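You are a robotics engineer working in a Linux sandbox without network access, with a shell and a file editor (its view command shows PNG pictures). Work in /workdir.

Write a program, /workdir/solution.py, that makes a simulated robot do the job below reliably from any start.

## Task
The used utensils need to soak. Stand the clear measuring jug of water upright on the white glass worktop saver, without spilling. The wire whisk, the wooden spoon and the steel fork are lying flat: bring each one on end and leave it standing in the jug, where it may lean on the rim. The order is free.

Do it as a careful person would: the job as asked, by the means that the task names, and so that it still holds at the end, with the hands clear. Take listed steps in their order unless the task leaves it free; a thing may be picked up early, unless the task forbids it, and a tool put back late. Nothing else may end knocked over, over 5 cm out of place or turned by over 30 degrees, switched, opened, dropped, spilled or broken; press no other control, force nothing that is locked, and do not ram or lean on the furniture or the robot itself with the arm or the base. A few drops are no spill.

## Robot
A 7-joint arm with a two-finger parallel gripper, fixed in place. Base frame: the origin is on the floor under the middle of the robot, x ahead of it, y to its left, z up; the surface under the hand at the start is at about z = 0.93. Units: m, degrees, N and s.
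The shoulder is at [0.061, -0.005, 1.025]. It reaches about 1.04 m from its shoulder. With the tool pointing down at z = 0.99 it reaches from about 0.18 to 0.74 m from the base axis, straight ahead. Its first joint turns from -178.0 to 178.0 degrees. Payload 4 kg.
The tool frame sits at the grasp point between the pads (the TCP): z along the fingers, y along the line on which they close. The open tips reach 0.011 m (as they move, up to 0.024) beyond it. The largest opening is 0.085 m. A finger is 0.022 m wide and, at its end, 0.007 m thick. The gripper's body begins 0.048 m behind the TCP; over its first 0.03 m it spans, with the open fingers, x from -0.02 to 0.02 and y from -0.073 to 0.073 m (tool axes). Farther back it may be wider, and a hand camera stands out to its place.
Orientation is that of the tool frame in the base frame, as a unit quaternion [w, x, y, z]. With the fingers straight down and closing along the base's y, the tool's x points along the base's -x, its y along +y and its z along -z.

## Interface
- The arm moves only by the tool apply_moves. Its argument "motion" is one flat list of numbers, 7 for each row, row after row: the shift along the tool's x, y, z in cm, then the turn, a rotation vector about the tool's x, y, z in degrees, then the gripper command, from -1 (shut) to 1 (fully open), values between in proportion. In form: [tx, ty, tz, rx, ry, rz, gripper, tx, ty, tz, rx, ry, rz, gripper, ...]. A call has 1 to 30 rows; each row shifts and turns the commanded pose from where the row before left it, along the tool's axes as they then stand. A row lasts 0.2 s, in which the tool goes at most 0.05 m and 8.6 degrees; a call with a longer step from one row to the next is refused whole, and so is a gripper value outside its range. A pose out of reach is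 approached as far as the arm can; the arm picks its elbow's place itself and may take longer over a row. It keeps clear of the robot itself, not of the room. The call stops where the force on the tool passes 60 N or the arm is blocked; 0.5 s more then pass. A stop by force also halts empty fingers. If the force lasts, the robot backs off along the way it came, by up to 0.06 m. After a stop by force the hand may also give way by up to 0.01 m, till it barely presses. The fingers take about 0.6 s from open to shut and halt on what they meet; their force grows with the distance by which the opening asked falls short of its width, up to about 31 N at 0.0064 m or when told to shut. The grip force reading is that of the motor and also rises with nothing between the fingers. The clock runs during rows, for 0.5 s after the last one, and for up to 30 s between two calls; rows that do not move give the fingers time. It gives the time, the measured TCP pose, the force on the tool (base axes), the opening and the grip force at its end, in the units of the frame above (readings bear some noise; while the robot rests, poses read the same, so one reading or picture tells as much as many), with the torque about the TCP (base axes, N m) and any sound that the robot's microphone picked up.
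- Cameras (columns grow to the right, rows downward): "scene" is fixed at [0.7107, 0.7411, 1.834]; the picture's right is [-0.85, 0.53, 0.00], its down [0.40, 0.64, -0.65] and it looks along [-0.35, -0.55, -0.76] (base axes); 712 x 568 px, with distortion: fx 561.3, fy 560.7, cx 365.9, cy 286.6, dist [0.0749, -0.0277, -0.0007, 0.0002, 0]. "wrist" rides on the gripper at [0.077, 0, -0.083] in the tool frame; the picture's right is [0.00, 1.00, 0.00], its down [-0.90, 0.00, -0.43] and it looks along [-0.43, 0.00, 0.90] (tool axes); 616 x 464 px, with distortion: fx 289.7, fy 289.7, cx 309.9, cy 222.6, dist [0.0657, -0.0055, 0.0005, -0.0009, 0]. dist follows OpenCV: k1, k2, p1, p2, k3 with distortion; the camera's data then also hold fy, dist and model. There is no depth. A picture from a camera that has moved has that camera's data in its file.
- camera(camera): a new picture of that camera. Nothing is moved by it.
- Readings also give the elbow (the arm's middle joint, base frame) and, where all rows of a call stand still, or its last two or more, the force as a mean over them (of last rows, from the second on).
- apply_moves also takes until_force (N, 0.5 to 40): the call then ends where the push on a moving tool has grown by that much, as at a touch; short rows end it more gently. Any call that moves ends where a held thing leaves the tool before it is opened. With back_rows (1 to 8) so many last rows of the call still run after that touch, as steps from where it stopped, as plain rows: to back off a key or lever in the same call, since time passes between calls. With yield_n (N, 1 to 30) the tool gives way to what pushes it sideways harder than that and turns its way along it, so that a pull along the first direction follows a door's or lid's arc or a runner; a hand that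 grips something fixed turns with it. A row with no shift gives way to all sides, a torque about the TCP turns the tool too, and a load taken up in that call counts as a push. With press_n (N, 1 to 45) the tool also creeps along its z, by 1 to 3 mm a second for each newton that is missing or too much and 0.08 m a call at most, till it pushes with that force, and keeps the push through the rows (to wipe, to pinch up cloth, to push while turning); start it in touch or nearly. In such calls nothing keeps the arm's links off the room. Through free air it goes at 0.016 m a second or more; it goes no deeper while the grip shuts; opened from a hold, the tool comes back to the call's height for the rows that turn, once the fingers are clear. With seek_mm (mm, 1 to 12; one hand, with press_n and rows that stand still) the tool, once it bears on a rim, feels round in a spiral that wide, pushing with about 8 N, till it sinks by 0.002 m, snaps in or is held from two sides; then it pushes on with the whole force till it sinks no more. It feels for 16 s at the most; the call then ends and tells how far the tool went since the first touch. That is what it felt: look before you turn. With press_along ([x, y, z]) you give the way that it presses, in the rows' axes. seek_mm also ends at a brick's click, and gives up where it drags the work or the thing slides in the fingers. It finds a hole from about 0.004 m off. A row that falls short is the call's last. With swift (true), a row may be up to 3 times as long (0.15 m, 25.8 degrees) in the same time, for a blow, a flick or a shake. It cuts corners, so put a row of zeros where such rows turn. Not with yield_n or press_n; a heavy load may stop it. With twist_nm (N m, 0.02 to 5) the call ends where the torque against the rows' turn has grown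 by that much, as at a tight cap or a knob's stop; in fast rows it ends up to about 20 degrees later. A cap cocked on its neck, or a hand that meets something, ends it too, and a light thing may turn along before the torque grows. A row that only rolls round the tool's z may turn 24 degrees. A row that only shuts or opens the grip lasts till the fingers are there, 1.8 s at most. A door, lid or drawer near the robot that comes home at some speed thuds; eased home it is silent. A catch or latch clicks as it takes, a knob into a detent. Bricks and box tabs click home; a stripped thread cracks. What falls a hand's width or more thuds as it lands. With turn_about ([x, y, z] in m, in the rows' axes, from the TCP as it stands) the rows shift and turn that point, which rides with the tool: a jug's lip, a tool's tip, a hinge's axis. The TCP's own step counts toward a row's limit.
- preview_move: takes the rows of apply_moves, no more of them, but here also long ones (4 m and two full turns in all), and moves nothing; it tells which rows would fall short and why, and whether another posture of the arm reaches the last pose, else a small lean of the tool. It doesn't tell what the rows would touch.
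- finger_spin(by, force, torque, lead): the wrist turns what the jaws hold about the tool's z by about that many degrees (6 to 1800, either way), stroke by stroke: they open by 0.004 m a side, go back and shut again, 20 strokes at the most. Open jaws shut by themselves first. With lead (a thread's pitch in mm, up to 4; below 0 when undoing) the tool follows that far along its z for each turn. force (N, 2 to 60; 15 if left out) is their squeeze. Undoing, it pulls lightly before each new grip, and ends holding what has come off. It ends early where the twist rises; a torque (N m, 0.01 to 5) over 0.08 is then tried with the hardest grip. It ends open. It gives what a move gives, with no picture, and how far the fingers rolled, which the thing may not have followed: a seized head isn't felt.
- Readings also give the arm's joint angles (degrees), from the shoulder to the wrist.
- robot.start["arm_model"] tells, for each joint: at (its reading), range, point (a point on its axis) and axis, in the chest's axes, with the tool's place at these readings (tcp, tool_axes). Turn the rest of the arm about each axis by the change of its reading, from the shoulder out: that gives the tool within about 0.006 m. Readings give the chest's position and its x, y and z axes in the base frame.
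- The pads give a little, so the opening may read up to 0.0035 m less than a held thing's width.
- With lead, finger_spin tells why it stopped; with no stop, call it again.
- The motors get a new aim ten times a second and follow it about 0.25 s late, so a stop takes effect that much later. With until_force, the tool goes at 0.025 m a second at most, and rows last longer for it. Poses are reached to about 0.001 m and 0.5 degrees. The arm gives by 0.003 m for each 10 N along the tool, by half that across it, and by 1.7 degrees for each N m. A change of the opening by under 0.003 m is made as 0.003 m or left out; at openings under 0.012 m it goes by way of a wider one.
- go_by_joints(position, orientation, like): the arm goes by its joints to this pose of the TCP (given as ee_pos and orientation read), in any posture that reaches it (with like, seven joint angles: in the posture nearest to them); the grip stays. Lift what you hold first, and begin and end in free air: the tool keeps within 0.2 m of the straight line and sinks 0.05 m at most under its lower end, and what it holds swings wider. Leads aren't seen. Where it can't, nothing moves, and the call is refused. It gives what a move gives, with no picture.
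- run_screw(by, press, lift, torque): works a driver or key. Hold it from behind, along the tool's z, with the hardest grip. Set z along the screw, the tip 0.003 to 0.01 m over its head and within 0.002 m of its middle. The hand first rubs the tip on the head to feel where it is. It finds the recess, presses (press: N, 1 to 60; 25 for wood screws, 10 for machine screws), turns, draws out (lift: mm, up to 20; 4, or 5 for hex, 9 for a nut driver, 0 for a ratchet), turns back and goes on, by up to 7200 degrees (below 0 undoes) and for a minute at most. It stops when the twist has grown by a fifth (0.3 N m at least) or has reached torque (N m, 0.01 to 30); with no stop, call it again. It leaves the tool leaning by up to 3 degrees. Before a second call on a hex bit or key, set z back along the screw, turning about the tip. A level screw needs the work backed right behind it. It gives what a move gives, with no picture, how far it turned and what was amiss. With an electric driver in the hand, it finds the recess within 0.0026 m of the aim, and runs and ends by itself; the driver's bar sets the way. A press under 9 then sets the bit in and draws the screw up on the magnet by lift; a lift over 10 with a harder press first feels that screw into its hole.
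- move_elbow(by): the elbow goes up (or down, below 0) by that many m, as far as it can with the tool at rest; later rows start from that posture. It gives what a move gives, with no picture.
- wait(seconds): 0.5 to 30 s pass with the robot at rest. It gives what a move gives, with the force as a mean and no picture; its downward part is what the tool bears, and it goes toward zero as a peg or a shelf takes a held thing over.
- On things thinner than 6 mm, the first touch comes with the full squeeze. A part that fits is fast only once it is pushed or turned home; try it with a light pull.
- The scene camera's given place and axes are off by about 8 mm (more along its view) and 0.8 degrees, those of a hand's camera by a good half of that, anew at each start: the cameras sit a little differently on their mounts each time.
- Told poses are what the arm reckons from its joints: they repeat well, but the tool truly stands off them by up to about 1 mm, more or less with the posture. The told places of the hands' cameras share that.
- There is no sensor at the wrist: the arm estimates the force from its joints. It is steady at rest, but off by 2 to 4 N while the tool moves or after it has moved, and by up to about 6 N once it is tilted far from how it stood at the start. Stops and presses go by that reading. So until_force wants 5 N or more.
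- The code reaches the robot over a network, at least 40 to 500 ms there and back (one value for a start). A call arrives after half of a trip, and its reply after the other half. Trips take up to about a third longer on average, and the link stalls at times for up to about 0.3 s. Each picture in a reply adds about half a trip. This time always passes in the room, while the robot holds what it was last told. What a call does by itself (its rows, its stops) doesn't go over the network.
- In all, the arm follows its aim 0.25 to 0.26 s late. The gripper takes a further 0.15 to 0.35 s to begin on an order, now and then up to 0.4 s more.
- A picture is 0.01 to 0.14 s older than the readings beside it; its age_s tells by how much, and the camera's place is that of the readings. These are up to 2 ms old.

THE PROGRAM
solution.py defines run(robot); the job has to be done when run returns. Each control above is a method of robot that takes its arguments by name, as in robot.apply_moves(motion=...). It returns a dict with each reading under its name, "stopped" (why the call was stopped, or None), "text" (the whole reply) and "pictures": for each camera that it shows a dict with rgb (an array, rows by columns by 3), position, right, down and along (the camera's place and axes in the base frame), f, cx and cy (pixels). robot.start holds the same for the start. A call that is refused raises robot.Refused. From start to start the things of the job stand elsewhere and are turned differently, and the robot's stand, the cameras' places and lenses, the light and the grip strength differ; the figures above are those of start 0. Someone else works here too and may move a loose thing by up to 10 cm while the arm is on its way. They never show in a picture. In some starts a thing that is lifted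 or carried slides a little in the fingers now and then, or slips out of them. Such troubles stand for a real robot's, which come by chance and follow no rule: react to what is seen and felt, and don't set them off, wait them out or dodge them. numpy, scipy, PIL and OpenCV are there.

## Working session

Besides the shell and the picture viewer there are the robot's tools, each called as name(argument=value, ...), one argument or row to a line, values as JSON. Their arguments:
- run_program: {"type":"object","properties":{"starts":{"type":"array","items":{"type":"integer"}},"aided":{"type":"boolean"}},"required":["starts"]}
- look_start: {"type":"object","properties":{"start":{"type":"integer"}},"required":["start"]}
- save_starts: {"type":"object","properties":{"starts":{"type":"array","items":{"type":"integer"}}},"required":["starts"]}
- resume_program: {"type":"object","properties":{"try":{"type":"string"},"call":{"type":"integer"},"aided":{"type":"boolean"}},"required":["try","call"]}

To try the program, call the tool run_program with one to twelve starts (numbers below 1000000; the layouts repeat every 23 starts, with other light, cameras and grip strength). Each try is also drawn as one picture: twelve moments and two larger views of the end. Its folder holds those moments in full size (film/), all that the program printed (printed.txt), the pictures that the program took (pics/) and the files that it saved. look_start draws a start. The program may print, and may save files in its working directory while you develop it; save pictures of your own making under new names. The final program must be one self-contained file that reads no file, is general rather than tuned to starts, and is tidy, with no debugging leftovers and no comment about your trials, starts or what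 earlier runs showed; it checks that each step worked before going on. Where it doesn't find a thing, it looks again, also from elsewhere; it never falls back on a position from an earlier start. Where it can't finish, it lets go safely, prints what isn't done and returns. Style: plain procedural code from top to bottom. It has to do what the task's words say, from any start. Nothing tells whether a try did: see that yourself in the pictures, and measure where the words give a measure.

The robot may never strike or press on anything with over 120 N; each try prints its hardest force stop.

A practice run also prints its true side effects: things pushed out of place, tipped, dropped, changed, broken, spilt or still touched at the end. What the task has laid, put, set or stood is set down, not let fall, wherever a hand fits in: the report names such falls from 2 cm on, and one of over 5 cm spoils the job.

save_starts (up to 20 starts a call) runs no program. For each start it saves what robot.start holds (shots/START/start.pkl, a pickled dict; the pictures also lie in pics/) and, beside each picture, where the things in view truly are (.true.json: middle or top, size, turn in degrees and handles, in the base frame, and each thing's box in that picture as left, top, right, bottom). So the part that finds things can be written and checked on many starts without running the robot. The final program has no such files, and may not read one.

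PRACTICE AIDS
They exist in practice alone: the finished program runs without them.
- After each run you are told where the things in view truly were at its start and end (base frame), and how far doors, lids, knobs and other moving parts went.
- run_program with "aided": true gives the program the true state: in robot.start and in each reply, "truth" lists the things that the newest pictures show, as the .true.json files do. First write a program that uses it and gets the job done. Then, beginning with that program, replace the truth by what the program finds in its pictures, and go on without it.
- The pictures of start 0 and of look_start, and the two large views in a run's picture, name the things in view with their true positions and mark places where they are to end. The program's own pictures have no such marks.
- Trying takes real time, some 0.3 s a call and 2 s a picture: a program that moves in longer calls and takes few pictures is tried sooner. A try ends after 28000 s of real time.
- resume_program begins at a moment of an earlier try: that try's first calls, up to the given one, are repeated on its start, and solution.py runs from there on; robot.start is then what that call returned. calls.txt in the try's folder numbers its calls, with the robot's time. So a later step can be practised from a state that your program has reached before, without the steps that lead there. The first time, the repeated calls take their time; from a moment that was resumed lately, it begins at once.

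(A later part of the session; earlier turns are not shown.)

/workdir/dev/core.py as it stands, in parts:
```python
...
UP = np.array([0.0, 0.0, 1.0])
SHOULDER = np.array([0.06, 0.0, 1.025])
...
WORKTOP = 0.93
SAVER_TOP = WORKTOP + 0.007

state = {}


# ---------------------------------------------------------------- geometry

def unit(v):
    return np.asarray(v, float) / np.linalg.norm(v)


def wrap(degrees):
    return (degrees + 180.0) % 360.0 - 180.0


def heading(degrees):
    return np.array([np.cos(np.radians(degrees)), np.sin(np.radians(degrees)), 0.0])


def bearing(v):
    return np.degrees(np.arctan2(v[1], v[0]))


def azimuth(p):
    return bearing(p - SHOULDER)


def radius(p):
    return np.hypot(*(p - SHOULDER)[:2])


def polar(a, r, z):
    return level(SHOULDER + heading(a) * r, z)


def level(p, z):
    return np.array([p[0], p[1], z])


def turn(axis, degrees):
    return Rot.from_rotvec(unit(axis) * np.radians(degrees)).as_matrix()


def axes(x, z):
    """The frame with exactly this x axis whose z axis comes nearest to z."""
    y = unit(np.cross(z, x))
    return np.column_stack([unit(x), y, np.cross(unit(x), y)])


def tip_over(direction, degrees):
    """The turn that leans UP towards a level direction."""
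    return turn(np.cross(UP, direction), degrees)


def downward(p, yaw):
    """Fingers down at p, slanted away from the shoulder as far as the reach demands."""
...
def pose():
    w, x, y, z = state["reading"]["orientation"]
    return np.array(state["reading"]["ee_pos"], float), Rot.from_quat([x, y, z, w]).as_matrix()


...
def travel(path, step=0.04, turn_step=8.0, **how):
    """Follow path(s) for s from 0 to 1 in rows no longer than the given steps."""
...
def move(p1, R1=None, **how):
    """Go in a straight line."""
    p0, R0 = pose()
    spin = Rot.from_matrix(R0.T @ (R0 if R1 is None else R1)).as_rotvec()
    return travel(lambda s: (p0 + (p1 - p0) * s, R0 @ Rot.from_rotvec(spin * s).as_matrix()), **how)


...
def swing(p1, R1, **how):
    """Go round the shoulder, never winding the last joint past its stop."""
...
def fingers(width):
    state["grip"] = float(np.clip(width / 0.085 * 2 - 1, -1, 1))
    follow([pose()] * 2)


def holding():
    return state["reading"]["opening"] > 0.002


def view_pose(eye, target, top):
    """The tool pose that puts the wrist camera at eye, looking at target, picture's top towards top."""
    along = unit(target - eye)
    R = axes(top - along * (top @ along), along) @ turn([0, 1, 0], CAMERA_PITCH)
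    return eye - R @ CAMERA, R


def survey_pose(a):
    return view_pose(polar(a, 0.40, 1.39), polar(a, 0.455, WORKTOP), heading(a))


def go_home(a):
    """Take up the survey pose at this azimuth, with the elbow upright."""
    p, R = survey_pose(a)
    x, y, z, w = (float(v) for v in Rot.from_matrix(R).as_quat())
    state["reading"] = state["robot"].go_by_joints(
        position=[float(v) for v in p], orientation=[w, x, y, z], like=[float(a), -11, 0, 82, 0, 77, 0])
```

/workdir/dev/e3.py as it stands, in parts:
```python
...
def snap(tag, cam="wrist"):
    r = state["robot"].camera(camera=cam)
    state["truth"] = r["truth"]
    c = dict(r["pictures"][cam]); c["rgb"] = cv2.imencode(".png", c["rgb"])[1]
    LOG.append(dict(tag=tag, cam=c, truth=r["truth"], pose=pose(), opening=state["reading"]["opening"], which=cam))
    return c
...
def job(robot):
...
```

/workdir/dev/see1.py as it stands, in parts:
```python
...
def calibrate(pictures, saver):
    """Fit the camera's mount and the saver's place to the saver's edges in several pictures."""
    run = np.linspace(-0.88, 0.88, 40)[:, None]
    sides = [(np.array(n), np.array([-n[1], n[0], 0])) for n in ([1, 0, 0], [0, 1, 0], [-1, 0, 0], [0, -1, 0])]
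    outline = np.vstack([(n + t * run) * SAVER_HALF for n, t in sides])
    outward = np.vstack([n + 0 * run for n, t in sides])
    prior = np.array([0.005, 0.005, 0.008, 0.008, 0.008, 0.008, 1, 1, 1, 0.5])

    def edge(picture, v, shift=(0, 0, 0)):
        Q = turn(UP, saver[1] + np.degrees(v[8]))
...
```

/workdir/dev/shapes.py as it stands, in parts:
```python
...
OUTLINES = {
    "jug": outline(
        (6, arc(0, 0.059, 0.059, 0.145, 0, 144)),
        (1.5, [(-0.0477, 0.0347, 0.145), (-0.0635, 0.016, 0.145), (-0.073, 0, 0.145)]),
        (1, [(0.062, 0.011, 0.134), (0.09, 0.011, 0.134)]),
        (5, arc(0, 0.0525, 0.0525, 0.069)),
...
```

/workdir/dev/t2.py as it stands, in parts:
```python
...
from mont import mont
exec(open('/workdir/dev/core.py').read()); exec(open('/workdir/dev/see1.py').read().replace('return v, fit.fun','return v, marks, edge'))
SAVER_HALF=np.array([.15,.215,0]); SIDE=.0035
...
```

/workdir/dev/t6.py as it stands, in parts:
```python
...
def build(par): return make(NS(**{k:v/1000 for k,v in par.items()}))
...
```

```bash
cd /workdir; cat > dev/see.py <<'E'


# ---------------------------------------------------------------- pictures

def project(picture, points, mount=None):
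    """Pixels of points in a wrist picture; mount is the shift and turn of the camera off its told place."""
    mount = state["mount"] if mount is None else mount
    R = np.column_stack([picture["right"], picture["down"], picture["along"]])
    d = (points - picture["position"] - R @ mount[:3]) @ (R @ Rot.from_rotvec(mount[3:6]).as_matrix())
    depth = np.maximum(d[..., 2], 0.01)
    x, y = np.clip(d[..., 0] / depth, -2, 2), np.clip(d[..., 1] / depth, -2, 2)
    k1, k2, p1, p2, k3 = picture["dist"]
    r2 = x * x + y * y
    gain = 1 + r2 * (k1 + r2 * (k2 + r2 * k3))
    return np.stack([picture["cx"] + picture["f"] * (x * gain + 2 * p1 * x * y + p2 * (r2 + 2 * x * x)),
                     picture["cy"] + picture["fy"] * (y * gain + 2 * p2 * x * y + p1 * (r2 + 2 * y * y))], -1)


def sample(image, pixels):
    return cv2.remap(image, pixels.astype(np.float32), None, cv2.INTER_LINEAR)


def floor_plan(xs, ys, z):
    return np.stack(np.meshgrid(xs, ys, z, indexing="ij"), -1)[:, :, 0]


def free_pixels(picture, p, R, opening):
    """1 where the hand leaves the view free."""
    free = np.zeros(picture["rgb"].shape[:2], np.uint8)
    free[3:-3, 3:-3] = 1
    half, tip = opening / 2, 0.024 - 0.013 * (opening / 0.085) ** 3
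    pad = (-0.015, 0.015), (half - 0.004, half + 0.014), (tip - 0.045, tip + 0.003)
    link = (-0.022, 0.022), (half - 0.004, 0.078), (-0.06, tip - 0.036)
    body = (0.0, 0.036), (0.0, 0.04), (-0.07, -0.062)
    for xs, ys, zs in (pad, link, body):
        for side in (1, -1):
            corners = np.array([[x, y * side, z] for x in xs for y in ys for z in zs])
            pixels = project(picture, p + corners @ R.T, np.zeros(6))
            cv2.fillConvexPoly(free, cv2.convexHull(pixels.astype(np.int32)), 0)
    return free.astype(np.float32)


def edge_field(rgb, free):
    """Per pixel: its sharpness as an edge, as a vector at twice the edge's angle, and whether it is free."""
    tone = cv2.GaussianBlur(np.sqrt(rgb.astype(np.float32) + 4), (0, 0), 0.8)
    gx, gy = cv2.Sobel(tone, -1, 1, 0), cv2.Sobel(tone, -1, 0, 1)
    xx, yy, xy = (gx * gx).sum(2), (gy * gy).sum(2), (gx * gy).sum(2)
    scale = cv2.GaussianBlur(xx + yy, (0, 0), 2.5) + 3 * np.median((xx + yy)[free > 0]) + 1e-3
    return np.dstack([(yy - xx) / scale, -2 * xy / scale, np.ones_like(xx)]) * free[..., None]


def look():
    """A wrist picture, taken at rest."""
    state["reading"] = state["robot"].wait(seconds=0.5)
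    picture = dict(state["robot"].camera(camera="wrist")["pictures"]["wrist"])
    picture["grey"] = cv2.GaussianBlur(picture["rgb"].astype(np.float32).mean(2), (0, 0), 0.7)
    picture["free"] = free_pixels(picture, *pose(), state["reading"]["opening"])
    picture["field"] = edge_field(picture["rgb"], picture["free"])
    return picture


def look_from(poses):
    """Pictures from these tool poses, as far as the way is clear."""
    pictures = []
    for p, R in poses:
        if not swing(p, R) and state["reading"]["stopped"]:
            raise Trouble("the arm met something on its way to a viewpoint")
        pictures.append(look())
    return pictures


# ---------------------------------------------------------------- finding things
# A place is (x, y, z of the support, yaw).

def find_saver(pictures):
    """The place of a light oblong of the saver's size in darker surroundings, or None."""
    cell, half = 0.005, 58
    xs, ys = np.arange(-0.8, 1.3, cell), np.arange(-1.3, 1.3, cell)
    total = seen = 0
    for picture in pictures:
        pixels = project(picture, floor_plan(xs, ys, SAVER_TOP))
        free = sample(picture["free"], pixels)
        total, seen = total + sample(picture["grey"], pixels) * free, seen + free
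    light = total / np.maximum(seen, 1)
    plan = np.clip(light / np.percentile(light[seen > 0.5], 97) * 4 - 2, -1, 1) * np.minimum(seen, 1)
    span = np.arange(-half, half + 1) * cell
    fits = []
    for yaw in range(0, 180, 2):
        beyond = (np.abs(floor_plan(span, span, 0) @ turn(UP, yaw)) - SAVER_HALF)[..., :2].max(2)
        inside, around = beyond < 0, (beyond > 0) & (beyond < 0.025)
        template = (inside / inside.sum() - around / around.sum()) / 2
        scores = cv2.matchTemplate(plan.astype(np.float32), template.astype(np.float32), cv2.TM_CCORR)
        i, j = np.unravel_index(np.argmax(scores), scores.shape)
        fits.append((scores[i, j], xs[i + half], ys[j + half], WORKTOP, yaw))
    return np.array(max(fits)[1:]) if max(fits)[0] > 0.62 else None


def calibrate(pictures, saver):
    """Fit the camera's mount and the saver's place to the saver's edges in several pictures."""
    run = np.linspace(-0.88, 0.88, 40)[:, None]
    sides = [(heading(a), heading(a + 90)) for a in (0, 90, 180, 270)]
    border = np.vstack([(n + t * run) * SAVER_HALF for n, t in sides])
    outward = np.vstack([n + 0 * run for n, t in sides])
    # Unknowns: the mount (6), the saver's shift and turn (3), and how far bright edges bloom.
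    spread = np.array([0.005, 0.005, 0.008, 0.008, 0.008, 0.008, 1, 1, 1, 0.5])

    def edge(picture, v, shift=0):
        Q = turn(UP, saver[3] + np.degrees(v[8]))
        points = level(saver[:2] + v[6:8], SAVER_TOP) + (border + shift) @ Q.T
        side_shows = np.sum((picture["position"] - points) * (outward @ Q.T), 1) > 0
        return project(picture, points - np.outer(side_shows, UP) * 0.0035, v[:6])

    def marks_in(picture, v, span):
        offsets = np.arange(-span, span + 0.01, 0.25)
        pixels = edge(picture, v)
        tangent = edge(picture, v, np.cross(UP, outward) * 0.001) - pixels
        normal = tangent[:, ::-1] * [1, -1] / np.maximum(np.linalg.norm(tangent, axis=1, keepdims=True), 1e-9)
        normal *= np.sign(np.sum(normal * (edge(picture, v, outward * 0.001) - pixels), 1))[:, None]
        lines = pixels[:, None] + offsets[:, None] * normal[:, None]
        drop = sample(picture["grey"], lines - normal[:, None]) - sample(picture["grey"], lines + normal[:, None])
        weight = np.maximum(drop - 0.7 * drop.max(1, keepdims=True), 0) + 1e-9
        found = pixels + normal * (weight @ offsets / weight.sum(1))[:, None]
        return picture, found, normal, (drop.max(1) > 25) & (sample(picture["free"], lines).min(1) > 0.99)

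    def misfit(v, marks):
        gaps = [(np.sum((found - edge(picture, v)) * normal, 1) - v[9])[good]
                for picture, found, normal, good in marks]
        return np.concatenate(gaps + [v / spread * 0.5])

    v = np.zeros(10)
    for span, loss in ((14, "soft_l1"), (4, "cauchy"), (2.5, "cauchy")):
        marks = [marks_in(picture, v, span) for picture in pictures]
        fit = least_squares(misfit, v, args=(marks,), x_scale=np.minimum(spread, 0.01), loss=loss, f_scale=0.4)
        v = fit.x
    if len(fit.fun) < 150 or np.median(np.abs(fit.fun)) > 0.6:
        raise Trouble("the saver's edges are not seen clearly")
    return v[:6], saver + [v[6], v[7], 0, np.degrees(v[8])]


def saver_margin(p):
    """How far a point lies inside the saver's border."""
    saver = state["saver"]
    return (SAVER_HALF - np.abs((p[:3] - saver[:3]) @ turn(UP, saver[3])))[:2].min()


def edge_match(pictures, points, tangents, blur):
    """How well the pictures show edges through the points along the tangents, and whether they see them."""
    total = seen = 0
    for picture in pictures:
        pixels = project(picture, points)
        t = project(picture, points + tangents * 0.001) - pixels
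        angle = 2 * np.arctan2(t[..., 1], t[..., 0])
        sigma = blur * picture["f"] / max(picture["position"][2] - points[..., 2].mean(), 0.1)
        field = sample(cv2.GaussianBlur(picture["field"], (0, 0), max(sigma, 0.3)), pixels)
        total = total + field[..., 0] * np.cos(angle) + field[..., 1] * np.sin(angle)
        seen = seen + field[..., 2]
    return total / np.maximum(seen, 1), np.minimum(seen, 1)


def placed(rows, places):
    """The points and tangents of an outline at each of several places."""
    R = Rot.from_rotvec(np.radians(places[:, 3:]) * UP).as_matrix().transpose(0, 2, 1)
    return places[:, None, :3] + rows[:, :3] @ R, rows[:, 3:6] @ R


def rough_places(name, pictures, centre, reach):
    """The best few places round a centre where a thing's outline fits a plan of the pictures' edges."""
    rows, cell = OUTLINES[name], 0.003
    half = int(np.hypot(rows[:, 0], rows[:, 1]).max() / cell) + 2
    xs, ys = (c + np.arange(-reach - half * cell, reach + half * cell, cell) for c in centre[:2])
    storey = np.round(rows[:, 2] / 0.07)
    plans = {}
    for k in set(storey):
        points = floor_plan(xs, ys, support(centre) + rows[storey == k, 2].mean())
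        plans[k] = np.dstack([edge_match(pictures, points, heading(a), 0.002)[0] for a in (0, 45)])
    found = []
    for yaw in range(0, 360, 3):
        (points,), (tangents,) = placed(rows, np.array([[0, 0, 0, yaw]]))
        angle = 2 * np.arctan2(tangents[:, 1], tangents[:, 0])
        votes = np.column_stack([np.cos(angle), np.sin(angle)]) * rows[:, 6:]
        cells = np.round(points[:, :2] / cell).astype(int) + half
        scores = 0
        for k, plan in plans.items():
            template = np.zeros((2 * half + 1, 2 * half + 1, 2), np.float32)
            np.add.at(template, tuple(cells[storey == k].T), votes[storey == k])
            scores = scores + cv2.matchTemplate(plan.astype(np.float32), template, cv2.TM_CCORR)
        i, j = np.unravel_index(np.argmax(scores), scores.shape)
        found.append((scores[i, j], xs[i + half], ys[j + half], yaw))
    places = []
    for score, x, y, yaw in sorted(found, reverse=True):
        if all(np.hypot(x - p[0], y - p[1]) > 0.015 or abs(wrap(yaw - p[3])) > 10 for p in places):
            places.append(np.array([x, y, support(np.array([x, y, 0])), yaw]))
    return places[:12]


def support(p):
    return SAVER_TOP if saver_margin(p) > 0 else WORKTOP


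def refine(name, pictures, place):
    """The place nearby where a thing's outline fits best."""
    rows = OUTLINES[name]
    arm = np.abs(rows[:, 0]).max()
    grid = np.mgrid[-3:4, -2:3, -2:3].reshape(3, -1).T
    for step in (0.0025, 0.0012, 0.0005, 0.0002):
        shifts = grid[:, :2] @ turn(UP, place[3]).T[:2] * step
        places = place + np.column_stack([shifts, np.degrees(grid[:, 2] * step / arm)])
        place = places[np.argmax(edge_match(pictures, *placed(rows, places), step * 0.6)[0] @ rows[:, 6])]
    return place


def likeness(name, pictures, place):
    """From 0 to 1: how much of a thing's outline the pictures show at a place."""
    rows = OUTLINES[name]
    (match,), (seen,) = edge_match(pictures, *placed(rows, place[None]), 0.0008)
    return np.tanh(match * 1.2) @ rows[:, 6] / max(seen @ np.maximum(rows[:, 6], 0), 0.75)


def locate(name, pictures, centre=SHOULDER, reach=0.85):
    """The place of a thing within reach of a centre, or None where the pictures don't show it."""
    places = [refine(name, pictures, place) for place in rough_places(name, pictures, centre, reach)]
    best = max(places, key=lambda place: likeness(name, pictures, place))
    return best if likeness(name, pictures, best) > LIKE_ENOUGH[name] else None


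def apart(a, b):
    """How far two places differ, taking the turn at the end of a 0.1 m arm."""
    return np.hypot(*(a - b)[:2]) + 0.1 * abs(np.radians(wrap(a[3] - b[3])))


def newly_in_jug(before, after, jug):
    """Whether something has come to stand in the water between two pictures from one pose."""
    span = np.linspace(-0.047, 0.047, 48)
    disc = floor_plan(span, span, 0.069)
    old, new = (sample(picture["grey"], project(picture, jug[:3] + disc)) for picture in (before, after))
    change = np.log((new + 5) / (old + 5))[np.hypot(disc[..., 0], disc[..., 1]) < 0.047]
    return np.mean(np.abs(change - np.median(change)) > 0.1) > 0.03
E
cat > dev/job.py <<'E'


# ---------------------------------------------------------------- looking round

def get_bearings():
    """Find the saver and calibrate the wrist camera on it; give the pictures taken."""
    go_home(60)
    for azimuths in ((60, 25, -10, -45), (-80, -55, -25, 5, 35, 65, 95)):
        pictures = look_from(survey_pose(a) for a in azimuths)
        saver = find_saver(pictures)
        if saver is not None:
            break
    else:
        raise Trouble("the worktop saver is not found")
    a = azimuth(saver[:3])
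    target = polar(a, radius(saver[:3]) - 0.12, WORKTOP)
    pictures += look_from(view_pose(polar(a, 0.42, 1.33), target, heading(a + top)) for top in (80, -80))
    go_home(a)
    pictures.append(look())
    state["mount"], state["saver"] = calibrate(pictures, saver)
    return pictures


def survey(wanted, others):
    """Look over the worktop, more widely each time, till a thing is seen: its place and those of others."""
    a = azimuth(state["saver"][:3])
    near = [survey_pose(a + d) for d in ((0, -25) if wanted == "jug" else (35, 70))]
    wide = [survey_pose(a + d) for d in (100, 65, 30, 0, -30)]
    askew = [view_pose(polar(a + d, 0.36, 1.37), polar(a + d, 0.52, WORKTOP), heading(a + d + 60))
             for d in (-30, -5, 20, 45, 70, 95)]
    go_home(a + 35)
    for poses in (near, wide, askew):
        pictures = look_from(poses)
        place = locate(wanted, pictures)
        if place is not None:
            return place, seen_in(pictures, others)
    return None, {}


def seen_in(pictures, names):
    places = {name: locate(name, pictures) for name in names}
    return {name: place for name, place in places.items() if place is not None}


def check_jug(goal):
    """Look at the saver: a picture, and the jug's place if it stands upright and well on the saver."""
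    out = heading(azimuth(goal))
    state["grip"] = 1.0
    pictures = []
    for eye in (goal - out * 0.19 + UP * 0.42, goal - out * 0.25 + np.cross(out, UP) * 0.12 + UP * 0.38):
        pictures += look_from([view_pose(eye, goal + UP * 0.07, out)])
        jug = locate("jug", pictures[-1:], goal, 0.13)
        if jug is not None:
            return pictures[0], jug if saver_margin(jug) > 0.055 else None
    return pictures[0], None


def spine(name, place):
    """Points along a lying utensil."""
    half = UTENSILS[name]["length"] / 2
    return place[:3] + np.outer(np.linspace(-half, half, 31), heading(place[3]))


def clearance(points, things):
    """The least level distance from some points to the spines of some lying utensils."""
    gaps = [np.linalg.norm((points[:, None] - spine(name, place))[..., :2], axis=2).min()
            for name, place in things.items()]
    return min(gaps, default=1.0)


# ---------------------------------------------------------------- the jug

def rim_grasp(jug):
    """The pinch on the plain stretch of rim between handle and spout, slanted like the wall."""
    out = heading(jug[3] + PINCH_AT)
    x = np.cross(UP, out)
    R = axes(x if x @ heading(azimuth(jug[:3])) > 0 else -x, -UP - out * 0.1)
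    return jug[:3] + out * 0.0575 + UP * JUG_HEIGHT + R[:, 2] * 0.012, R


def move_jug(jug, goal, things):
    """Carry the jug by its rim and set it down at the goal; False where that has to be tried anew."""
    out = heading(azimuth(jug[:3]))
    fingers(0.085)
    top = look_from([view_pose(jug[:3] + UP * 0.36 - out * 0.03, jug[:3], out)])
    jug = locate("jug", top, jug, 0.13)
    if jug is None:
        return False
    p, R = rim_grasp(jug)
    if not swing(p - R[:, 2] * 0.045, R):
        return False
    close = [look()]
    again = locate("jug", close, jug, 0.04)
    if again is None or np.hypot(*(again - jug)[:2]) > 0.006:
        return False
    jug = refine("jug", top + close, jug)
    p, R = rim_grasp(jug)
    fingers(0.04)
    if not move(p, R, step=0.005, until_force=8):
        return False
    fingers(0)
    if not holding():
        return False

    # The pinched side ends towards the robot. The jug goes low, unless the whisk lies in its way.
    Q = turn(UP, azimuth(goal) + 178 - jug[3] - PINCH_AT)
    p1, R1 = goal + Q @ (p - jug[:3]), Q @ R
    tall = {name: place for name, place in things.items() if name == "whisk"}
    lift = UP * (0.065 if clearance(np.linspace(jug[:3], goal, 20), tall) < 0.085 else 0.022)
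    carried = move(p + lift, R, step=0.005) and swing(p1 + lift - UP * 0.007, R1, step=0.015, turn_step=4)
    if not holding():
        return False
    p1, R1 = pose()
    move(level(p1, p[2] - jug[2] + WORKTOP - 0.004), step=0.002, until_force=7)
    fingers(0.04)
    p1, R1 = pose()
    move(p1 - R1[:, 2] * 0.06, step=0.015)
    return carried and move(p1 - R1[:, 2] * 0.06 + UP * 0.04 - heading(azimuth(goal)) * 0.15)


def jug_to_saver(goal, pictures):
    """Stand the jug on the saver: a picture of it there, and its place."""
    jug, things = locate("jug", pictures), seen_in(pictures, ["whisk"])
    for attempt in range(6):
        if jug is None:
            jug, things = survey("jug", ["whisk"])
        if jug is None:
            raise Trouble("the jug is not found")
        if move_jug(jug, goal, things):
            picture, jug = check_jug(goal)
            if jug is not None:
                return picture, jug
        else:
            withdraw(WORKTOP + JUG_HEIGHT + 0.07)
        jug = None
    raise Trouble("the jug could not be stood on the saver")


# ---------------------------------------------------------------- picking up a utensil

def handle_grasp(name, place, at):
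    """The grasp from above at a point of a utensil, camera on the handle's side, shut tips just off the support."""
    p = place[:3] + heading(place[3]) * at
    p[2] = support(p)
    R = downward(p + UP * 0.024, place[3] + 180)
    open_tip = UTENSILS[name]["width"] / 2 + 0.016, 0.023
    corners = np.array([[x, y * side, z] for x in (-0.011, 0.011) for side in (1, -1)
                        for y, z in (open_tip, (0.01, 0.024))])
    return p + UP * (corners @ -R[2]).max() - level(R[:, 2], 0) * 0.02, R


def grasp_room(name, place, at, things, jug):
    """The least room that a grasp has to spare: from other utensils, from the jug and in the arm's reach."""
    p, R = handle_grasp(name, place, at)
    tips = np.array([p + R[:, 1] * side * (UTENSILS[name]["width"] / 2 + 0.015) for side in (1, -1)])
    return min(clearance(tips, things) - 0.022, np.hypot(*(p - jug[:3])[:2]) - 0.16, 0.695 - radius(p))


def pick(name, place, at):
    """Shut the fingers on a utensil after two closer looks; its place then, or None."""
    fingers(0.085)
    high = level(handle_grasp(name, place, at)[0], WORKTOP + 0.16)
    if not swing(high, downward(high, place[3] + 180)):
        return None
    pictures = [look()]
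    seen = locate(name, pictures, place, 0.05)
    if seen is None or apart(seen, place) > 0.03:
        return None
    low = handle_grasp(name, seen, at)[0] + UP * 0.035
    if not move(low, downward(low, seen[3] + 180), step=0.025):
        return None
    pictures.append(look())
    again = locate(name, pictures[1:], seen, 0.04)
    if again is None or apart(again, seen) > 0.014:
        return None
    place = refine(name, pictures, seen)
    p, R = handle_grasp(name, place, at)
    fingers(UTENSILS[name]["width"] + 0.022)
    move(p, R, step=0.004, until_force=9)
    if pose()[0][2] > p[2] + 0.003:
        return None
    fingers(0)
    return place if holding() else None


def lift(towards):
    """Raise what is held clear of the other utensils, already heading for the middle of the worktop."""
    p, R = pose()
    up = polar(azimuth(p) + np.clip(towards - azimuth(p), -8, 8), np.clip(radius(p), 0.30, 0.60), WORKTOP + 0.12)
    return (move(p + UP * 0.02 - heading(azimuth(p)) * 0.008, step=0.008)
            and swing(up, R, step=0.02) and holding())


def lay_down(name, p, R):
    """Set the held utensil down flat, the tool ending at about this pose, and let go."""
    if holding():
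        swing(polar(azimuth(p), min(radius(p), 0.60), WORKTOP + 0.12), R, step=0.03)
        move(p + UP * 0.02, R, step=0.02, until_force=12)
        move(p, R, step=0.003, until_force=9)
    fingers(UTENSILS[name]["width"] + 0.022)


def free_shift(name, place, things, jug):
    """The shortest shift that brings a utensil to open worktop within easy reach, or None."""
    span = np.arange(-0.4, 0.41, 0.02)
    for shift in sorted(floor_plan(span, span, 0).reshape(-1, 3), key=np.linalg.norm):
        there = place + [*shift, 0]
        points = spine(name, there)
        if (15 < azimuth(there[:3]) - azimuth(jug[:3]) < 62 and 0.42 < radius(there[:3]) < 0.63
                and max(saver_margin(point) for point in points) < -0.01 and clearance(points, things) > 0.045
                and grasp_room(name, there, UTENSILS[name]["grasp"], things, jug) > 0.025):
            return shift
    return None


def move_aside(name, place, things, jug):
    """Take an awkwardly lying utensil where it is best reached and lay it on open worktop."""
    at = max(UTENSILS[name]["spare"], key=lambda at: grasp_room(name, place, at, things, jug))
    shift = free_shift(name, place, things, jug)
    if shift is None or np.hypot(*(place[:3] + heading(place[3]) * at - jug[:3])[:2]) < 0.125:
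        raise Trouble(f"the {name} lies where the hand cannot take it safely")
    if pick(name, place, at) is not None:
        p, R = pose()
        there = p + shift + UP * (WORKTOP - support(p))
        lift(azimuth(there))
        lay_down(name, there, R)


# ---------------------------------------------------------------- standing a utensil in the jug

def standing_pose(name, held, jug, off, height, lean):
    """The tool pose with the utensil's foot so far off the jug's axis and above its floor, leaning so much."""
    u, a = UTENSILS[name], azimuth(jug[:3])
    foot, axis = held
    side = heading(a + u["side"])
    R = axes(tip_over(side, lean) @ UP, heading(a + u["come"])) @ axes(axis, [0, 0, 1]).T
    return jug[:3] + side * off + UP * (JUG_FLOOR + u["ball"] + height) - R @ foot, R


def in_hand(name, place):
    """The foot of the utensil just grasped and the direction up its handle, in the tool's frame."""
    u = UTENSILS[name]
    p, R = pose()
    ahead = heading(place[3])
    sag = turn([0, 1, 0], u["sag"])
    foot = place[:3] + ahead * u["foot"][0] + UP * u["foot"][1]
    axis = -ahead * np.cos(np.radians(u["slope"])) - UP * np.sin(np.radians(u["slope"]))
    return sag @ R.T @ (foot - p), sag @ R.T @ axis


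def stage_pose(jug, pitch, z):
    """Beside the saver, where a held utensil is brought from flat (pitch 0) on end (pitch 90)."""
    a = azimuth(jug[:3])
    return polar(a + STAGE, 0.48, z), tip_over(-heading(a - 12), pitch) @ axes(heading(a - 12), -UP)


def lower_into_jug(name, held, jug):
    """From over the jug, feel the way down to its floor; on meeting anything sooner, come back up."""
    u = UTENSILS[name]
    lean = u["lean"] * (0.35 if u["ball"] else 1)

    def descent(s):
        off = u["enter"] + (u["rest"] - u["enter"]) * min(1, s * 1.6)
        return standing_pose(name, held, jug, off, 0.21 - 0.198 * s, lean * s)

    if travel(descent, step=0.007, until_force=8):
        move(pose()[0] - UP * 0.024, step=0.0015, until_force=7)
    got = np.interp(-pose()[0][2], [-descent(s)[0][2] for s in (0, 0.5, 1)], (0, 0.5, 1))
    if got < 0.96 or not holding():
        travel(lambda s: descent(got * (1 - s)), step=0.01)
        return False
    move(pose()[0] + UP * 0.003, step=0.002)
    if u["ball"]:
        height = pose()[0][2] - standing_pose(name, held, jug, u["rest"], 0, lean)[0][2] - 0.002
        travel(lambda s: standing_pose(name, held, jug, u["rest"], height, lean + (u["lean"] - lean) * s),
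               step=0.008, until_force=8)
    return True


def stand_in_jug(name, place, jug):
    """Bring the grasped utensil on end, stand it in the jug and let go; False where it never got there."""
    u, a = UTENSILS[name], azimuth(jug[:3])
    held = in_hand(name, place)
    flat = WORKTOP + 0.14
    upright = jug[2] + 0.2 - held[0][0] + u["ball"]
    if not (lift(a + STAGE) and swing(*stage_pose(jug, 0, flat), step=0.03) and holding()):
        return False
    for attempt in range(3):
        if not (swing(*stage_pose(jug, 55, flat + 0.6 * (upright - flat)), step=0.03) and holding()):
            break
        seen = locate("jug", [look()], jug, 0.12)
        if seen is None:
            break
        if np.hypot(*(seen - jug)[:2]) > 0.008:
            jug = seen
        p, R = standing_pose(name, held, jug, u["enter"], 0.21, 0)
        short = p - heading(a + u["come"]) * 0.08
        released = (swing(*stage_pose(jug, 90, upright), step=0.03) and swing(short, R, step=0.03)
                    and move(p, R, step=0.02) and holding() and lower_into_jug(name, held, jug))
        if released:
            fingers(0.085 if u["ball"] else 0.04)
            p, R = pose()
            move(p - R[:, 2] * 0.05 + UP * 0.005, step=0.006, until_force=8)
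            move(p - R[:, 2] * 0.05 + UP * 0.08 - heading(a + u["come"]) * 0.10, step=0.03)
            swing(*stage_pose(jug, 0, WORKTOP + 0.29))
            return True
        swing(*stage_pose(jug, 90, upright), step=0.03)
    swing(*stage_pose(jug, 0, flat if holding() else WORKTOP + 0.29), step=0.03)
    return False


def utensil_to_jug(name, lying, goal, before, jug):
    """Stand one utensil in the jug: a new picture of the jug, and its place."""
    others = [other for other in lying if other != name]
    for attempt in range(10):
        place, things = survey(name, others)
        tried = place is None
        if place is not None:
            at = UTENSILS[name]["grasp"]
            if grasp_room(name, place, at, things, jug) < 0 or clearance(spine(name, place), things) < 0.012:
                move_aside(name, place, things, jug)
            elif (grasped := pick(name, place, at)) is not None:
                p, R = pose()
                tried = stand_in_jug(name, grasped, jug)
                if not tried:
                    lay_down(name, p, R)
            withdraw(WORKTOP + 0.14)
        if tried:
            go_home(azimuth(goal) + 20)
            after, jug = check_jug(goal)
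            if jug is None:
                raise Trouble("the jug is no longer seen standing on the saver")
            if newly_in_jug(before, after, jug):
                return after, jug, True
            if place is None:
                break
    return before, jug, False


# ---------------------------------------------------------------- the job

def withdraw(z):
    """Let go and rise to at least this height."""
    fingers(max(state["reading"]["opening"], 0.035))
    p, R = pose()
    if p[2] < z:
        move(p + UP * 0.03, step=0.015)
        up = polar(azimuth(p), min(radius(p), 0.62), z + 0.02)
        move(up, downward(up, bearing(R[:, 0])), step=0.03)


def run(robot):
    state.update(robot=robot, reading=robot.start, grip=1.0, mount=np.zeros(6))
    todo = ["jug", *UTENSILS]
    try:
        pictures = get_bearings()
        goal = level(state["saver"], SAVER_TOP)
        goal -= heading(azimuth(goal)) * np.clip(radius(goal) - 0.68, 0, 0.08)
        picture, jug = jug_to_saver(goal, pictures)
        todo.remove("jug")
        for name in UTENSILS:
            picture, jug, done = utensil_to_jug(name, todo, goal, picture, jug)
            if done:
                todo.remove(name)
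        swing(*survey_pose(azimuth(goal) + 20))
    except (Trouble, robot.Refused) as trouble:
        print("Stopped:", trouble)
    print("Not done: " + ", ".join(todo) if todo else "Done: the jug is on the saver with all three utensils in it.")
E
python3 - <<'E'
s=open('/workdir/dev/core.py').read()
s=s.replace('''SAVER_TOP = WORKTOP + 0.007

state = {}
''','''SAVER_TOP = WORKTOP + 0.007
SAVER_HALF = np.array([0.15, 0.215, 0.0])
JUG_HEIGHT = 0.145
JUG_FLOOR = 0.004
PINCH_AT = 125              # degrees round the rim from the jug's handle
STAGE = 33                  # degrees of azimuth from the jug to where a utensil is brought on end
LIKE_ENOUGH = {"jug": 0.28, "spoon": 0.6, "fork": 0.58, "whisk": 0.52}

# In the order in which they go in. Along a lying utensil, from its middle towards its head:
#   grasp, spare  where it is held for standing it up, and where else for moving it aside
#   foot          the end that will stand (along, above the worktop); for the whisk, the middle of its ball
#   slope, sag    how far its axis rises towards the head, and how far the head droops once lifted
# At the jug, with directions counted from the arm's line of reach:
#   come, side    the heading of the level hand, and the side that the utensil leans to
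#   enter, rest   the foot's distance from the jug's axis towards that side, at the rim and on the floor
UTENSILS = {
    "spoon": dict(length=0.30, width=0.013, grasp=-0.065, spare=(-0.11, -0.065, -0.02, 0.03),
                  foot=(0.150, 0.008), ball=0.0, slope=0.0, sag=1.0,
                  come=-12, side=-10, enter=0.015, rest=0.029, lean=7.5),
    "fork": dict(length=0.19, width=0.010, grasp=-0.073, spare=(-0.07, -0.025, 0.02),
                 foot=(0.095, 0.0005), ball=0.0, slope=0.0, sag=1.0,
                 come=-60, side=120, enter=0.018, rest=0.031, lean=6.0),
    "whisk": dict(length=0.29, width=0.020, grasp=-0.085, spare=(-0.11, -0.075, -0.04),
                  foot=(0.100, 0.027), ball=0.0445, slope=4.0, sag=0.5,
                  come=-36, side=54, enter=-0.008, rest=-0.010, lean=26.0)}

state = {}


class Trouble(Exception):
    """The job cannot go on."""
''')
open('/workdir/dev/core2.py','w').write(s)
E
cat > dev/wrap.py <<'E'


# ======== dev wrapper (logging only)
import pickle
LOG = []; TXT = []
NAMES = {'saver': 'glass worktop saver', 'jug': 'measuring jug', 'spoon': 'wooden spoon', 'fork': 'fork', 'whisk': 'whisk'}
TRUTH = {}
def say(*a, loud=False):
    t = "%5.1f " % state["reading"]["time"] + " ".join(str(x) for x in a); TXT.append(t)
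    if loud: print(t)
class Spy:
    def __init__(s, r): s.r = r; s.start = r.start; s.Refused = r.Refused; s.n = 0
    def __getattr__(s, k):
        def f(**kw):
            o = getattr(s.r, k)(**kw); s.n += 1
            for t in o.get("truth") or []: TRUTH[t["name"]] = t
            if k == "camera":
                import inspect
                c = dict(o["pictures"][kw["camera"]]); c["rgb"] = cv2.imencode(".png", c["rgb"])[1]
                tag = [f.function for f in inspect.stack()[2:5] if f.function not in ("look_from", "w")][0]
                LOG.append(dict(tag=tag, cam=c, truth=o.get("truth") or [], pose=pose(), opening=state["reading"]["opening"], which=kw["camera"], mount=state["mount"], saver=state.get("saver"), finds=[], call=s.n))
            elif o.get("stopped") and "until_force" not in kw: say("STOP", o["stopped"][:70], np.round(o["ee_pos"], 3), loud=True)
            return o
        return f
def true_place(n):
    t = TRUTH.get(NAMES[n])
    if t is None: return None
    c = np.array(t['centre']) - (0.0145 * heading(t['yaw']) if n == 'jug' else 0)
    return np.array([c[0], c[1], t['foot_top_z'][0], t['yaw']])
_likeness, _locate = likeness, locate
def locate(name, pictures, centre=SHOULDER, reach=0.85):
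    sc = []
    def spy(n, p, place):
        v = _likeness(n, p, place); sc.append((v, place)); return v
    globals()["likeness"] = spy
    r = _locate(name, pictures, centre, reach)
    globals()["likeness"] = _likeness
    v, b = max(sc, key=lambda x: x[0]); t = true_place(name)
    nxt = max([s for s, p in sc if np.hypot(*(p - b)[:2]) > 0.03 or (name != "jug" and abs(wrap(p[3] - b[3])) > 30)] + [0])
    e = "" if t is None else "err %.1f %.1f %.1f" % (*((turn(UP, -t[3]) @ level(b[:3] - t[:3], 0))[:2] * 1000), wrap(b[3] - t[3]))
    bad = t is not None and (np.hypot(*(b - t)[:2]) > 0.008 or abs(wrap(b[3] - t[3])) > 15)
    LOG[-1]["finds"].append(dict(name=name, n=len(pictures), centre=centre, reach=reach, score=v, place=b, truth=t))
    say("locate", name, LOG[-1]["tag"], "#%d" % (len(LOG) - 1), "%.2f next %.2f" % (v, nxt), e, "NONE" if r is None else "", loud=r is None or bad)
    return r
def traced(n, loud=lambda r: False):
    f = globals()[n]
    def w(*a, **k):
        say(">", n, a[0] if isinstance(a[0], str) else "", "call", state["robot"].n); r = f(*a, **k); q = state["reading"]
        say("<", n, a[0] if isinstance(a[0], str) else "", r if isinstance(r, (bool, np.bool_)) else r is not None, np.round(q["ee_pos"], 3), "open", q["opening"], np.round(q["joint angles"]).astype(int), loud=loud(r))
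        return r
    globals()[n] = w
no = lambda r: r is None or r is False or r is np.False_
for n in ("move_jug", "pick", "lift", "stand_in_jug", "newly_in_jug"): traced(n, no)
traced("move_aside", lambda r: True)
def in_jug(jug):
    out = ""
    for n in UTENSILS:
        t = TRUTH.get(NAMES[n])
        if not t: continue
        c = turn(UP, -azimuth(jug[:3])) @ (np.array(t["centre"]) - jug[:3])
        if np.hypot(*c[:2]) < 0.12: out += " | %s r%.0f a%.0f z%.0f-%.0f" % (n, np.hypot(*c[:2]) * 1000, bearing(c), *((np.array(t["foot_top_z"]) - jug[2]) * 1000))
    return out
_in_hand, _lower = in_hand, lower_into_jug
def rel(name):
    t = TRUTH.get(NAMES[name]); p, R = pose()
    return np.zeros(3) if not t else R.T @ (np.array(t["centre"]) - p) * 1000
def in_hand(name, place):
    state["rel0"] = rel(name); return _in_hand(name, place)
def lower_into_jug(name, held, jug):
    d = rel(name) - state["rel0"]
    say("in hand", name, np.round(d, 1), "call", state["robot"].n, loud=np.linalg.norm(d) > 6)
    r = _lower(name, held, jug); p, R = pose()
    say("lowered", name, r, "foot z %.1f" % ((p + R @ held[0] - jug[:3])[2] * 1000 - 4 - UTENSILS[name]["ball"] * 1000), in_jug(jug), loud=not r)
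    state["jug"] = jug
    return r
_run = run
def run(robot):
    try:
        _run(Spy(robot))
        if "jug" in state and TRUTH:
            robot.wait(seconds=5); Spy(robot).camera(camera="scene"); say("END", in_jug(state["jug"]), loud=True)
    finally:
        pickle.dump(LOG, open("log.pkl", "wb")); open("trace.txt", "w").write("\n".join(TXT))
E
cat > dev/build.sh <<'E'
#!/bin/bash
cd /workdir
cat dev/core2.py dev/shapes.py dev/see.py dev/job.py > dev/final.py
if [ "$1" = final ]; then cp dev/final.py solution.py; else cat dev/final.py dev/wrap.py > solution.py; fi
python3 -c "import ast;ast.parse(open('/workdir/solution.py').read())" && wc -l solution.py
E
chmod +x dev/build.sh; dev/build.sh
```

```text
947 solution.py
```

```bash
cd /workdir; python3 - <<'E'
s=open('dev/see.py').read()
s=s.replace('''    """Pictures from these tool poses, as far as the way is clear."""
    pictures = []
''','''    """Pictures from these tool poses, with the fingers open."""
    state["grip"] = 1.0
    pictures = []
''')
open('dev/see.py','w').write(s)
s=open('dev/job.py').read()
s=s.replace('''    out = heading(azimuth(goal))
    state["grip"] = 1.0
''','''    out = heading(azimuth(goal))
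''').replace('''    out = heading(azimuth(jug[:3]))
    fingers(0.085)
    top''','''    out = heading(azimuth(jug[:3]))
    top''').replace('''    fingers(0.085)
    high =''','''    high =''')
open('dev/job.py','w').write(s)
s=open('dev/core2.py').read()
s=s.replace('''    return bearing(p - SHOULDER)''','''    return bearing(p[:3] - SHOULDER)''').replace("np.hypot(*(p - SHOULDER)[:2])","np.hypot(*(p[:2] - SHOULDER[:2]))")
open('dev/core2.py','w').write(s)
import re
s=open('dev/job.py').read()
s=re.sub(r'(azimuth|radius)\((\w+|state\["saver"\])\[:3\]\)',r'\1(\2)',s)
open('dev/job.py','w').write(s)
E
dev/build.sh
```

```text
945 solution.py
```

run_program(
  starts=[3],
  aided=true,
)

```text
start 3: the program ran to its end; ended at 398 s after 186 calls; force stops 0; side effects: none; picture: runs/017_start3/film.png
truly, at the start (base frame, m): measuring jug middle [0.445, -0.134, 1.002], turned -30.0 degrees; glass worktop saver middle [0.718, -0.225, 0.933], turned -179.0 degrees; whisk middle [0.454, 0.059, 0.957], turned -175.0 degrees; wooden spoon middle [0.478, 0.19, 0.938], turned 163.0 degrees; fork middle [0.362, 0.401, 0.935], turned 52.0 degrees
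truly, at the end (base frame, m): measuring jug middle [0.716, -0.211, 1.009], turned 32.0 degrees; glass worktop saver middle [0.718, -0.225, 0.933], turned -179.0 degrees; whisk middle [0.75, -0.206, 1.091], turned -158.0 degrees; wooden spoon middle [0.74, -0.189, 1.074], turned -169.0 degrees; fork middle [0.706, -0.192, 1.035], turned 100.0 degrees
truly, parts that move: upper microwave door turns from 0 (shut) to 100 (open) degrees: 0 at the start, 0 to 0 on the way, 0 at the end; lower microwave door turns from 0 (shut) to 100 (open) degrees: 0 at the start, 0 to 0 on the way, 0 at the end; lower microwave power dial turns from 0 (shut) to 180 (open) degrees: 180 at the start, 180 to 180 on the way, 180 at the end; blind slat turns from -2 (shut) to 62 (open) degrees: 0 at the start, 0 to 0 on the way, 0 at the end; blind slat turns from -2 (shut) to 62 (open) degrees: 0 at the start, 0 to 0 on the way, 0 at the end; blind slat turns from -2 (shut) to 62 (open) degrees: 0 at the start, 0 to 0 on the way, 0 at the end; pan cupboard right door turns from 0 (shut) to 100 (open) degrees: 0 at the start, 0 to 0 on the way, 0 at the end
194.8 STOP stopped in row 5: the held thing left the tool; the commanded pose is  [0.361 0.305 1.05 ]
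196.2 < lift  False [0.361 0.305 1.05 ] open 0.0 [ 20  20 -36  85  12  78 176]
196.2 < stand_in_jug fork False [0.361 0.305 1.05 ] open 0.0 [ 20  20 -36  85  12  78 176]
342.4 lowered whisk False foot z 209.9  | spoon r41 a15 z-5-268 | fork r44 a114 z4-194 | whisk r12 a-161 z211-503
389.4 locate jug check_jug #32 0.39 next 0.00 err 2.4 -2.1 -22.6 
Done: the jug is on the saver with all three utensils in it.
392.2 END  | spoon r49 a62 z-6-280 | fork r31 a105 z4-193 | whisk r49 a39 z28-281
```

```bash
cd /workdir; cat runs/017_start3/trace.txt | cut -c1-170
```

```text
 37.9 locate jug get_bearings #6 0.86 next 0.00 err 0.5 0.1 0.8 
 37.9 locate whisk get_bearings #6 0.78 next 0.46 err -3.8 -1.6 0.9 
 37.9 > move_jug  call 22
 56.6 locate jug move_jug #7 0.85 next 0.00 err 0.8 1.1 -0.2 
 60.1 locate jug move_jug #8 0.62 next 0.00 err 0.5 1.7 -1.0 
 80.1 < move_jug  True [ 0.502 -0.149  1.169] open 0.0401 [-28  18 -15  64   5  93  84]
 84.3 locate jug check_jug #9 0.64 next 0.00 err 0.6 0.9 -0.1 
 93.1 locate spoon survey #11 0.99 next 0.60 err -0.7 -0.9 -0.4 
 93.1 locate fork survey #11 0.87 next 0.56 err 0.7 -0.3 0.7 
 93.1 locate whisk survey #11 0.71 next 0.58 err -1.5 -1.1 0.7 
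 93.1 > pick spoon call 47
107.2 locate spoon pick #12 0.91 next 0.51 err -0.3 -0.1 -0.3 
110.3 locate spoon pick #13 0.86 next 0.42 err -0.5 -0.2 -0.4 
116.3 < pick spoon True [0.54  0.17  0.955] open 0.0125 [ 17  32  -4  81   2  68 -39]
116.3 > stand_in_jug spoon call 56
116.3 > lift  call 56
119.0 < lift  True [0.555 0.123 1.051] open 0.0125 [ 12  28  -3  69   2  83 -33]
123.0 locate jug stand_in_jug #14 0.67 next 0.00 err 0.9 1.0 -0.2 
130.1 in hand spoon [-0.7 -0.7 -0.3] call 65
143.5 lowered spoon True foot z 2.5  | spoon r45 a-9 z5-303
153.1 < stand_in_jug spoon True [0.525 0.116 1.22 ] open 0.0396 [ 13  27  -2  38   1 114 -45]
159.9 locate jug check_jug #15 0.53 next 0.00 err 0.8 1.5 -0.5 
159.9 > newly_in_jug  call 77
159.9 < newly_in_jug  True [ 0.544 -0.165  1.247] open 0.0852 [ -8  -8   9 100   4  34  -3]
168.8 locate fork survey #17 0.88 next 0.56 err 0.9 -0.2 0.7 
168.8 locate whisk survey #17 0.69 next 0.61 err -0.7 -1.4 0.5 
168.8 > pick fork call 84
184.3 locate fork pick #18 0.83 next 0.48 err 0.3 0.6 0.5 
187.6 locate fork pick #19 0.75 next 0.33 err 0.1 0.6 0.5 
193.6 < pick fork True [0.317 0.344 0.954] open 0.0089 [ 36  24 -24  97  11  62 169]
193.6 > stand_in_jug fork call 93
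193.6 > lift  call 93
194.8 STOP stopped in row 5: the held thing left the tool; the commanded pose is  [0.361 0.305 1.05 ]
196.2 < lift  False [0.361 0.305 1.05 ] open 0.0 [ 20  20 -36  85  12  78 176]
196.2 < stand_in_jug fork False [0.361 0.305 1.05 ] open 0.0 [ 20  20 -36  85  12  78 176]
216.1 locate fork survey #21 0.88 next 0.58 err 0.5 -0.2 0.3 
216.1 locate whisk survey #21 0.71 next 0.59 err -1.4 -1.1 0.5 
216.1 > pick fork call 106
231.8 locate fork pick #22 0.85 next 0.49 err -0.1 1.0 0.6 
234.9 locate fork pick #23 0.76 next 0.34 err -5.1 0.8 0.3 
241.2 < pick fork True [0.346 0.317 0.955] open 0.0091 [  48   21    1   98    0   61 -175]
241.2 > stand_in_jug fork call 115
241.2 > lift  call 115
243.9 < lift  True [0.388 0.274 1.05 ] open 0.0089 [  42   17    3   86   -1   78 -167]
250.3 locate jug stand_in_jug #24 0.52 next 0.00 err 0.1 0.2 -0.4 
256.9 in hand fork [-0.9  0.1  0.1] call 124
269.5 lowered fork True foot z 3.9  | spoon r41 a-14 z-5-266 | fork r47 a119 z6-196
279.2 < stand_in_jug fork True [0.527 0.116 1.218] open 0.0401 [  3  30 -28  37  15 115 -53]
287.2 locate jug check_jug #25 0.53 next 0.00 err -0.4 -0.2 -1.8 
287.2 > newly_in_jug  call 136
287.2 < newly_in_jug  True [ 0.545 -0.165  1.247] open 0.0852 [ -9  -8   9 100   4  33  -3]
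296.8 locate whisk survey #27 0.70 next 0.60 err -1.8 -1.3 0.5 
296.8 > pick whisk call 143
305.5 locate whisk pick #28 0.70 next 0.40 err -1.4 -0.2 0.8 
309.4 locate whisk pick #29 0.74 next 0.42 err -0.8 -0.3 0.9 
315.5 < pick whisk True [0.54  0.068 0.955] open 0.0204 [ 8 28  1 87  0 65 -2]
315.5 > stand_in_jug whisk call 152
315.5 > lift  call 152
318.4 < lift  True [0.531 0.116 1.05 ] open 0.0204 [14 24  0 74  0 81 -8]
323.7 locate jug stand_in_jug #30 0.52 next 0.25 err 0.3 -0.7 0.2 
331.3 in hand whisk [0.1 0.6 0.8] call 161
342.4 lowered whisk False foot z 209.9  | spoon r41 a15 z-5-268 | fork r44 a114 z4-194 | whisk r12 a-161 z211-503
349.4 locate jug stand_in_jug #31 0.53 next 0.00 err 0.1 0.0 0.4 
357.0 in hand whisk [-1.2 -0.3  2.6] call 170
372.7 lowered whisk True foot z 4.2  | spoon r56 a59 z-4-280 | fork r48 a108 z4-195 | whisk r32 a63 z-4-284
382.5 < stand_in_jug whisk True [0.527 0.116 1.22 ] open 0.0852 [ 14  27   0  38   0 114 -45]
389.4 locate jug check_jug #32 0.39 next 0.00 err 2.4 -2.1 -22.6 
389.4 > newly_in_jug  call 183
389.4 < newly_in_jug  True [ 0.545 -0.164  1.247] open 0.0852 [ -7  -8  10 100   4  34  -3]
392.2 END  | spoon r49 a62 z-6-280 | fork r31 a105 z4-193 | whisk r49 a39 z28-281
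```

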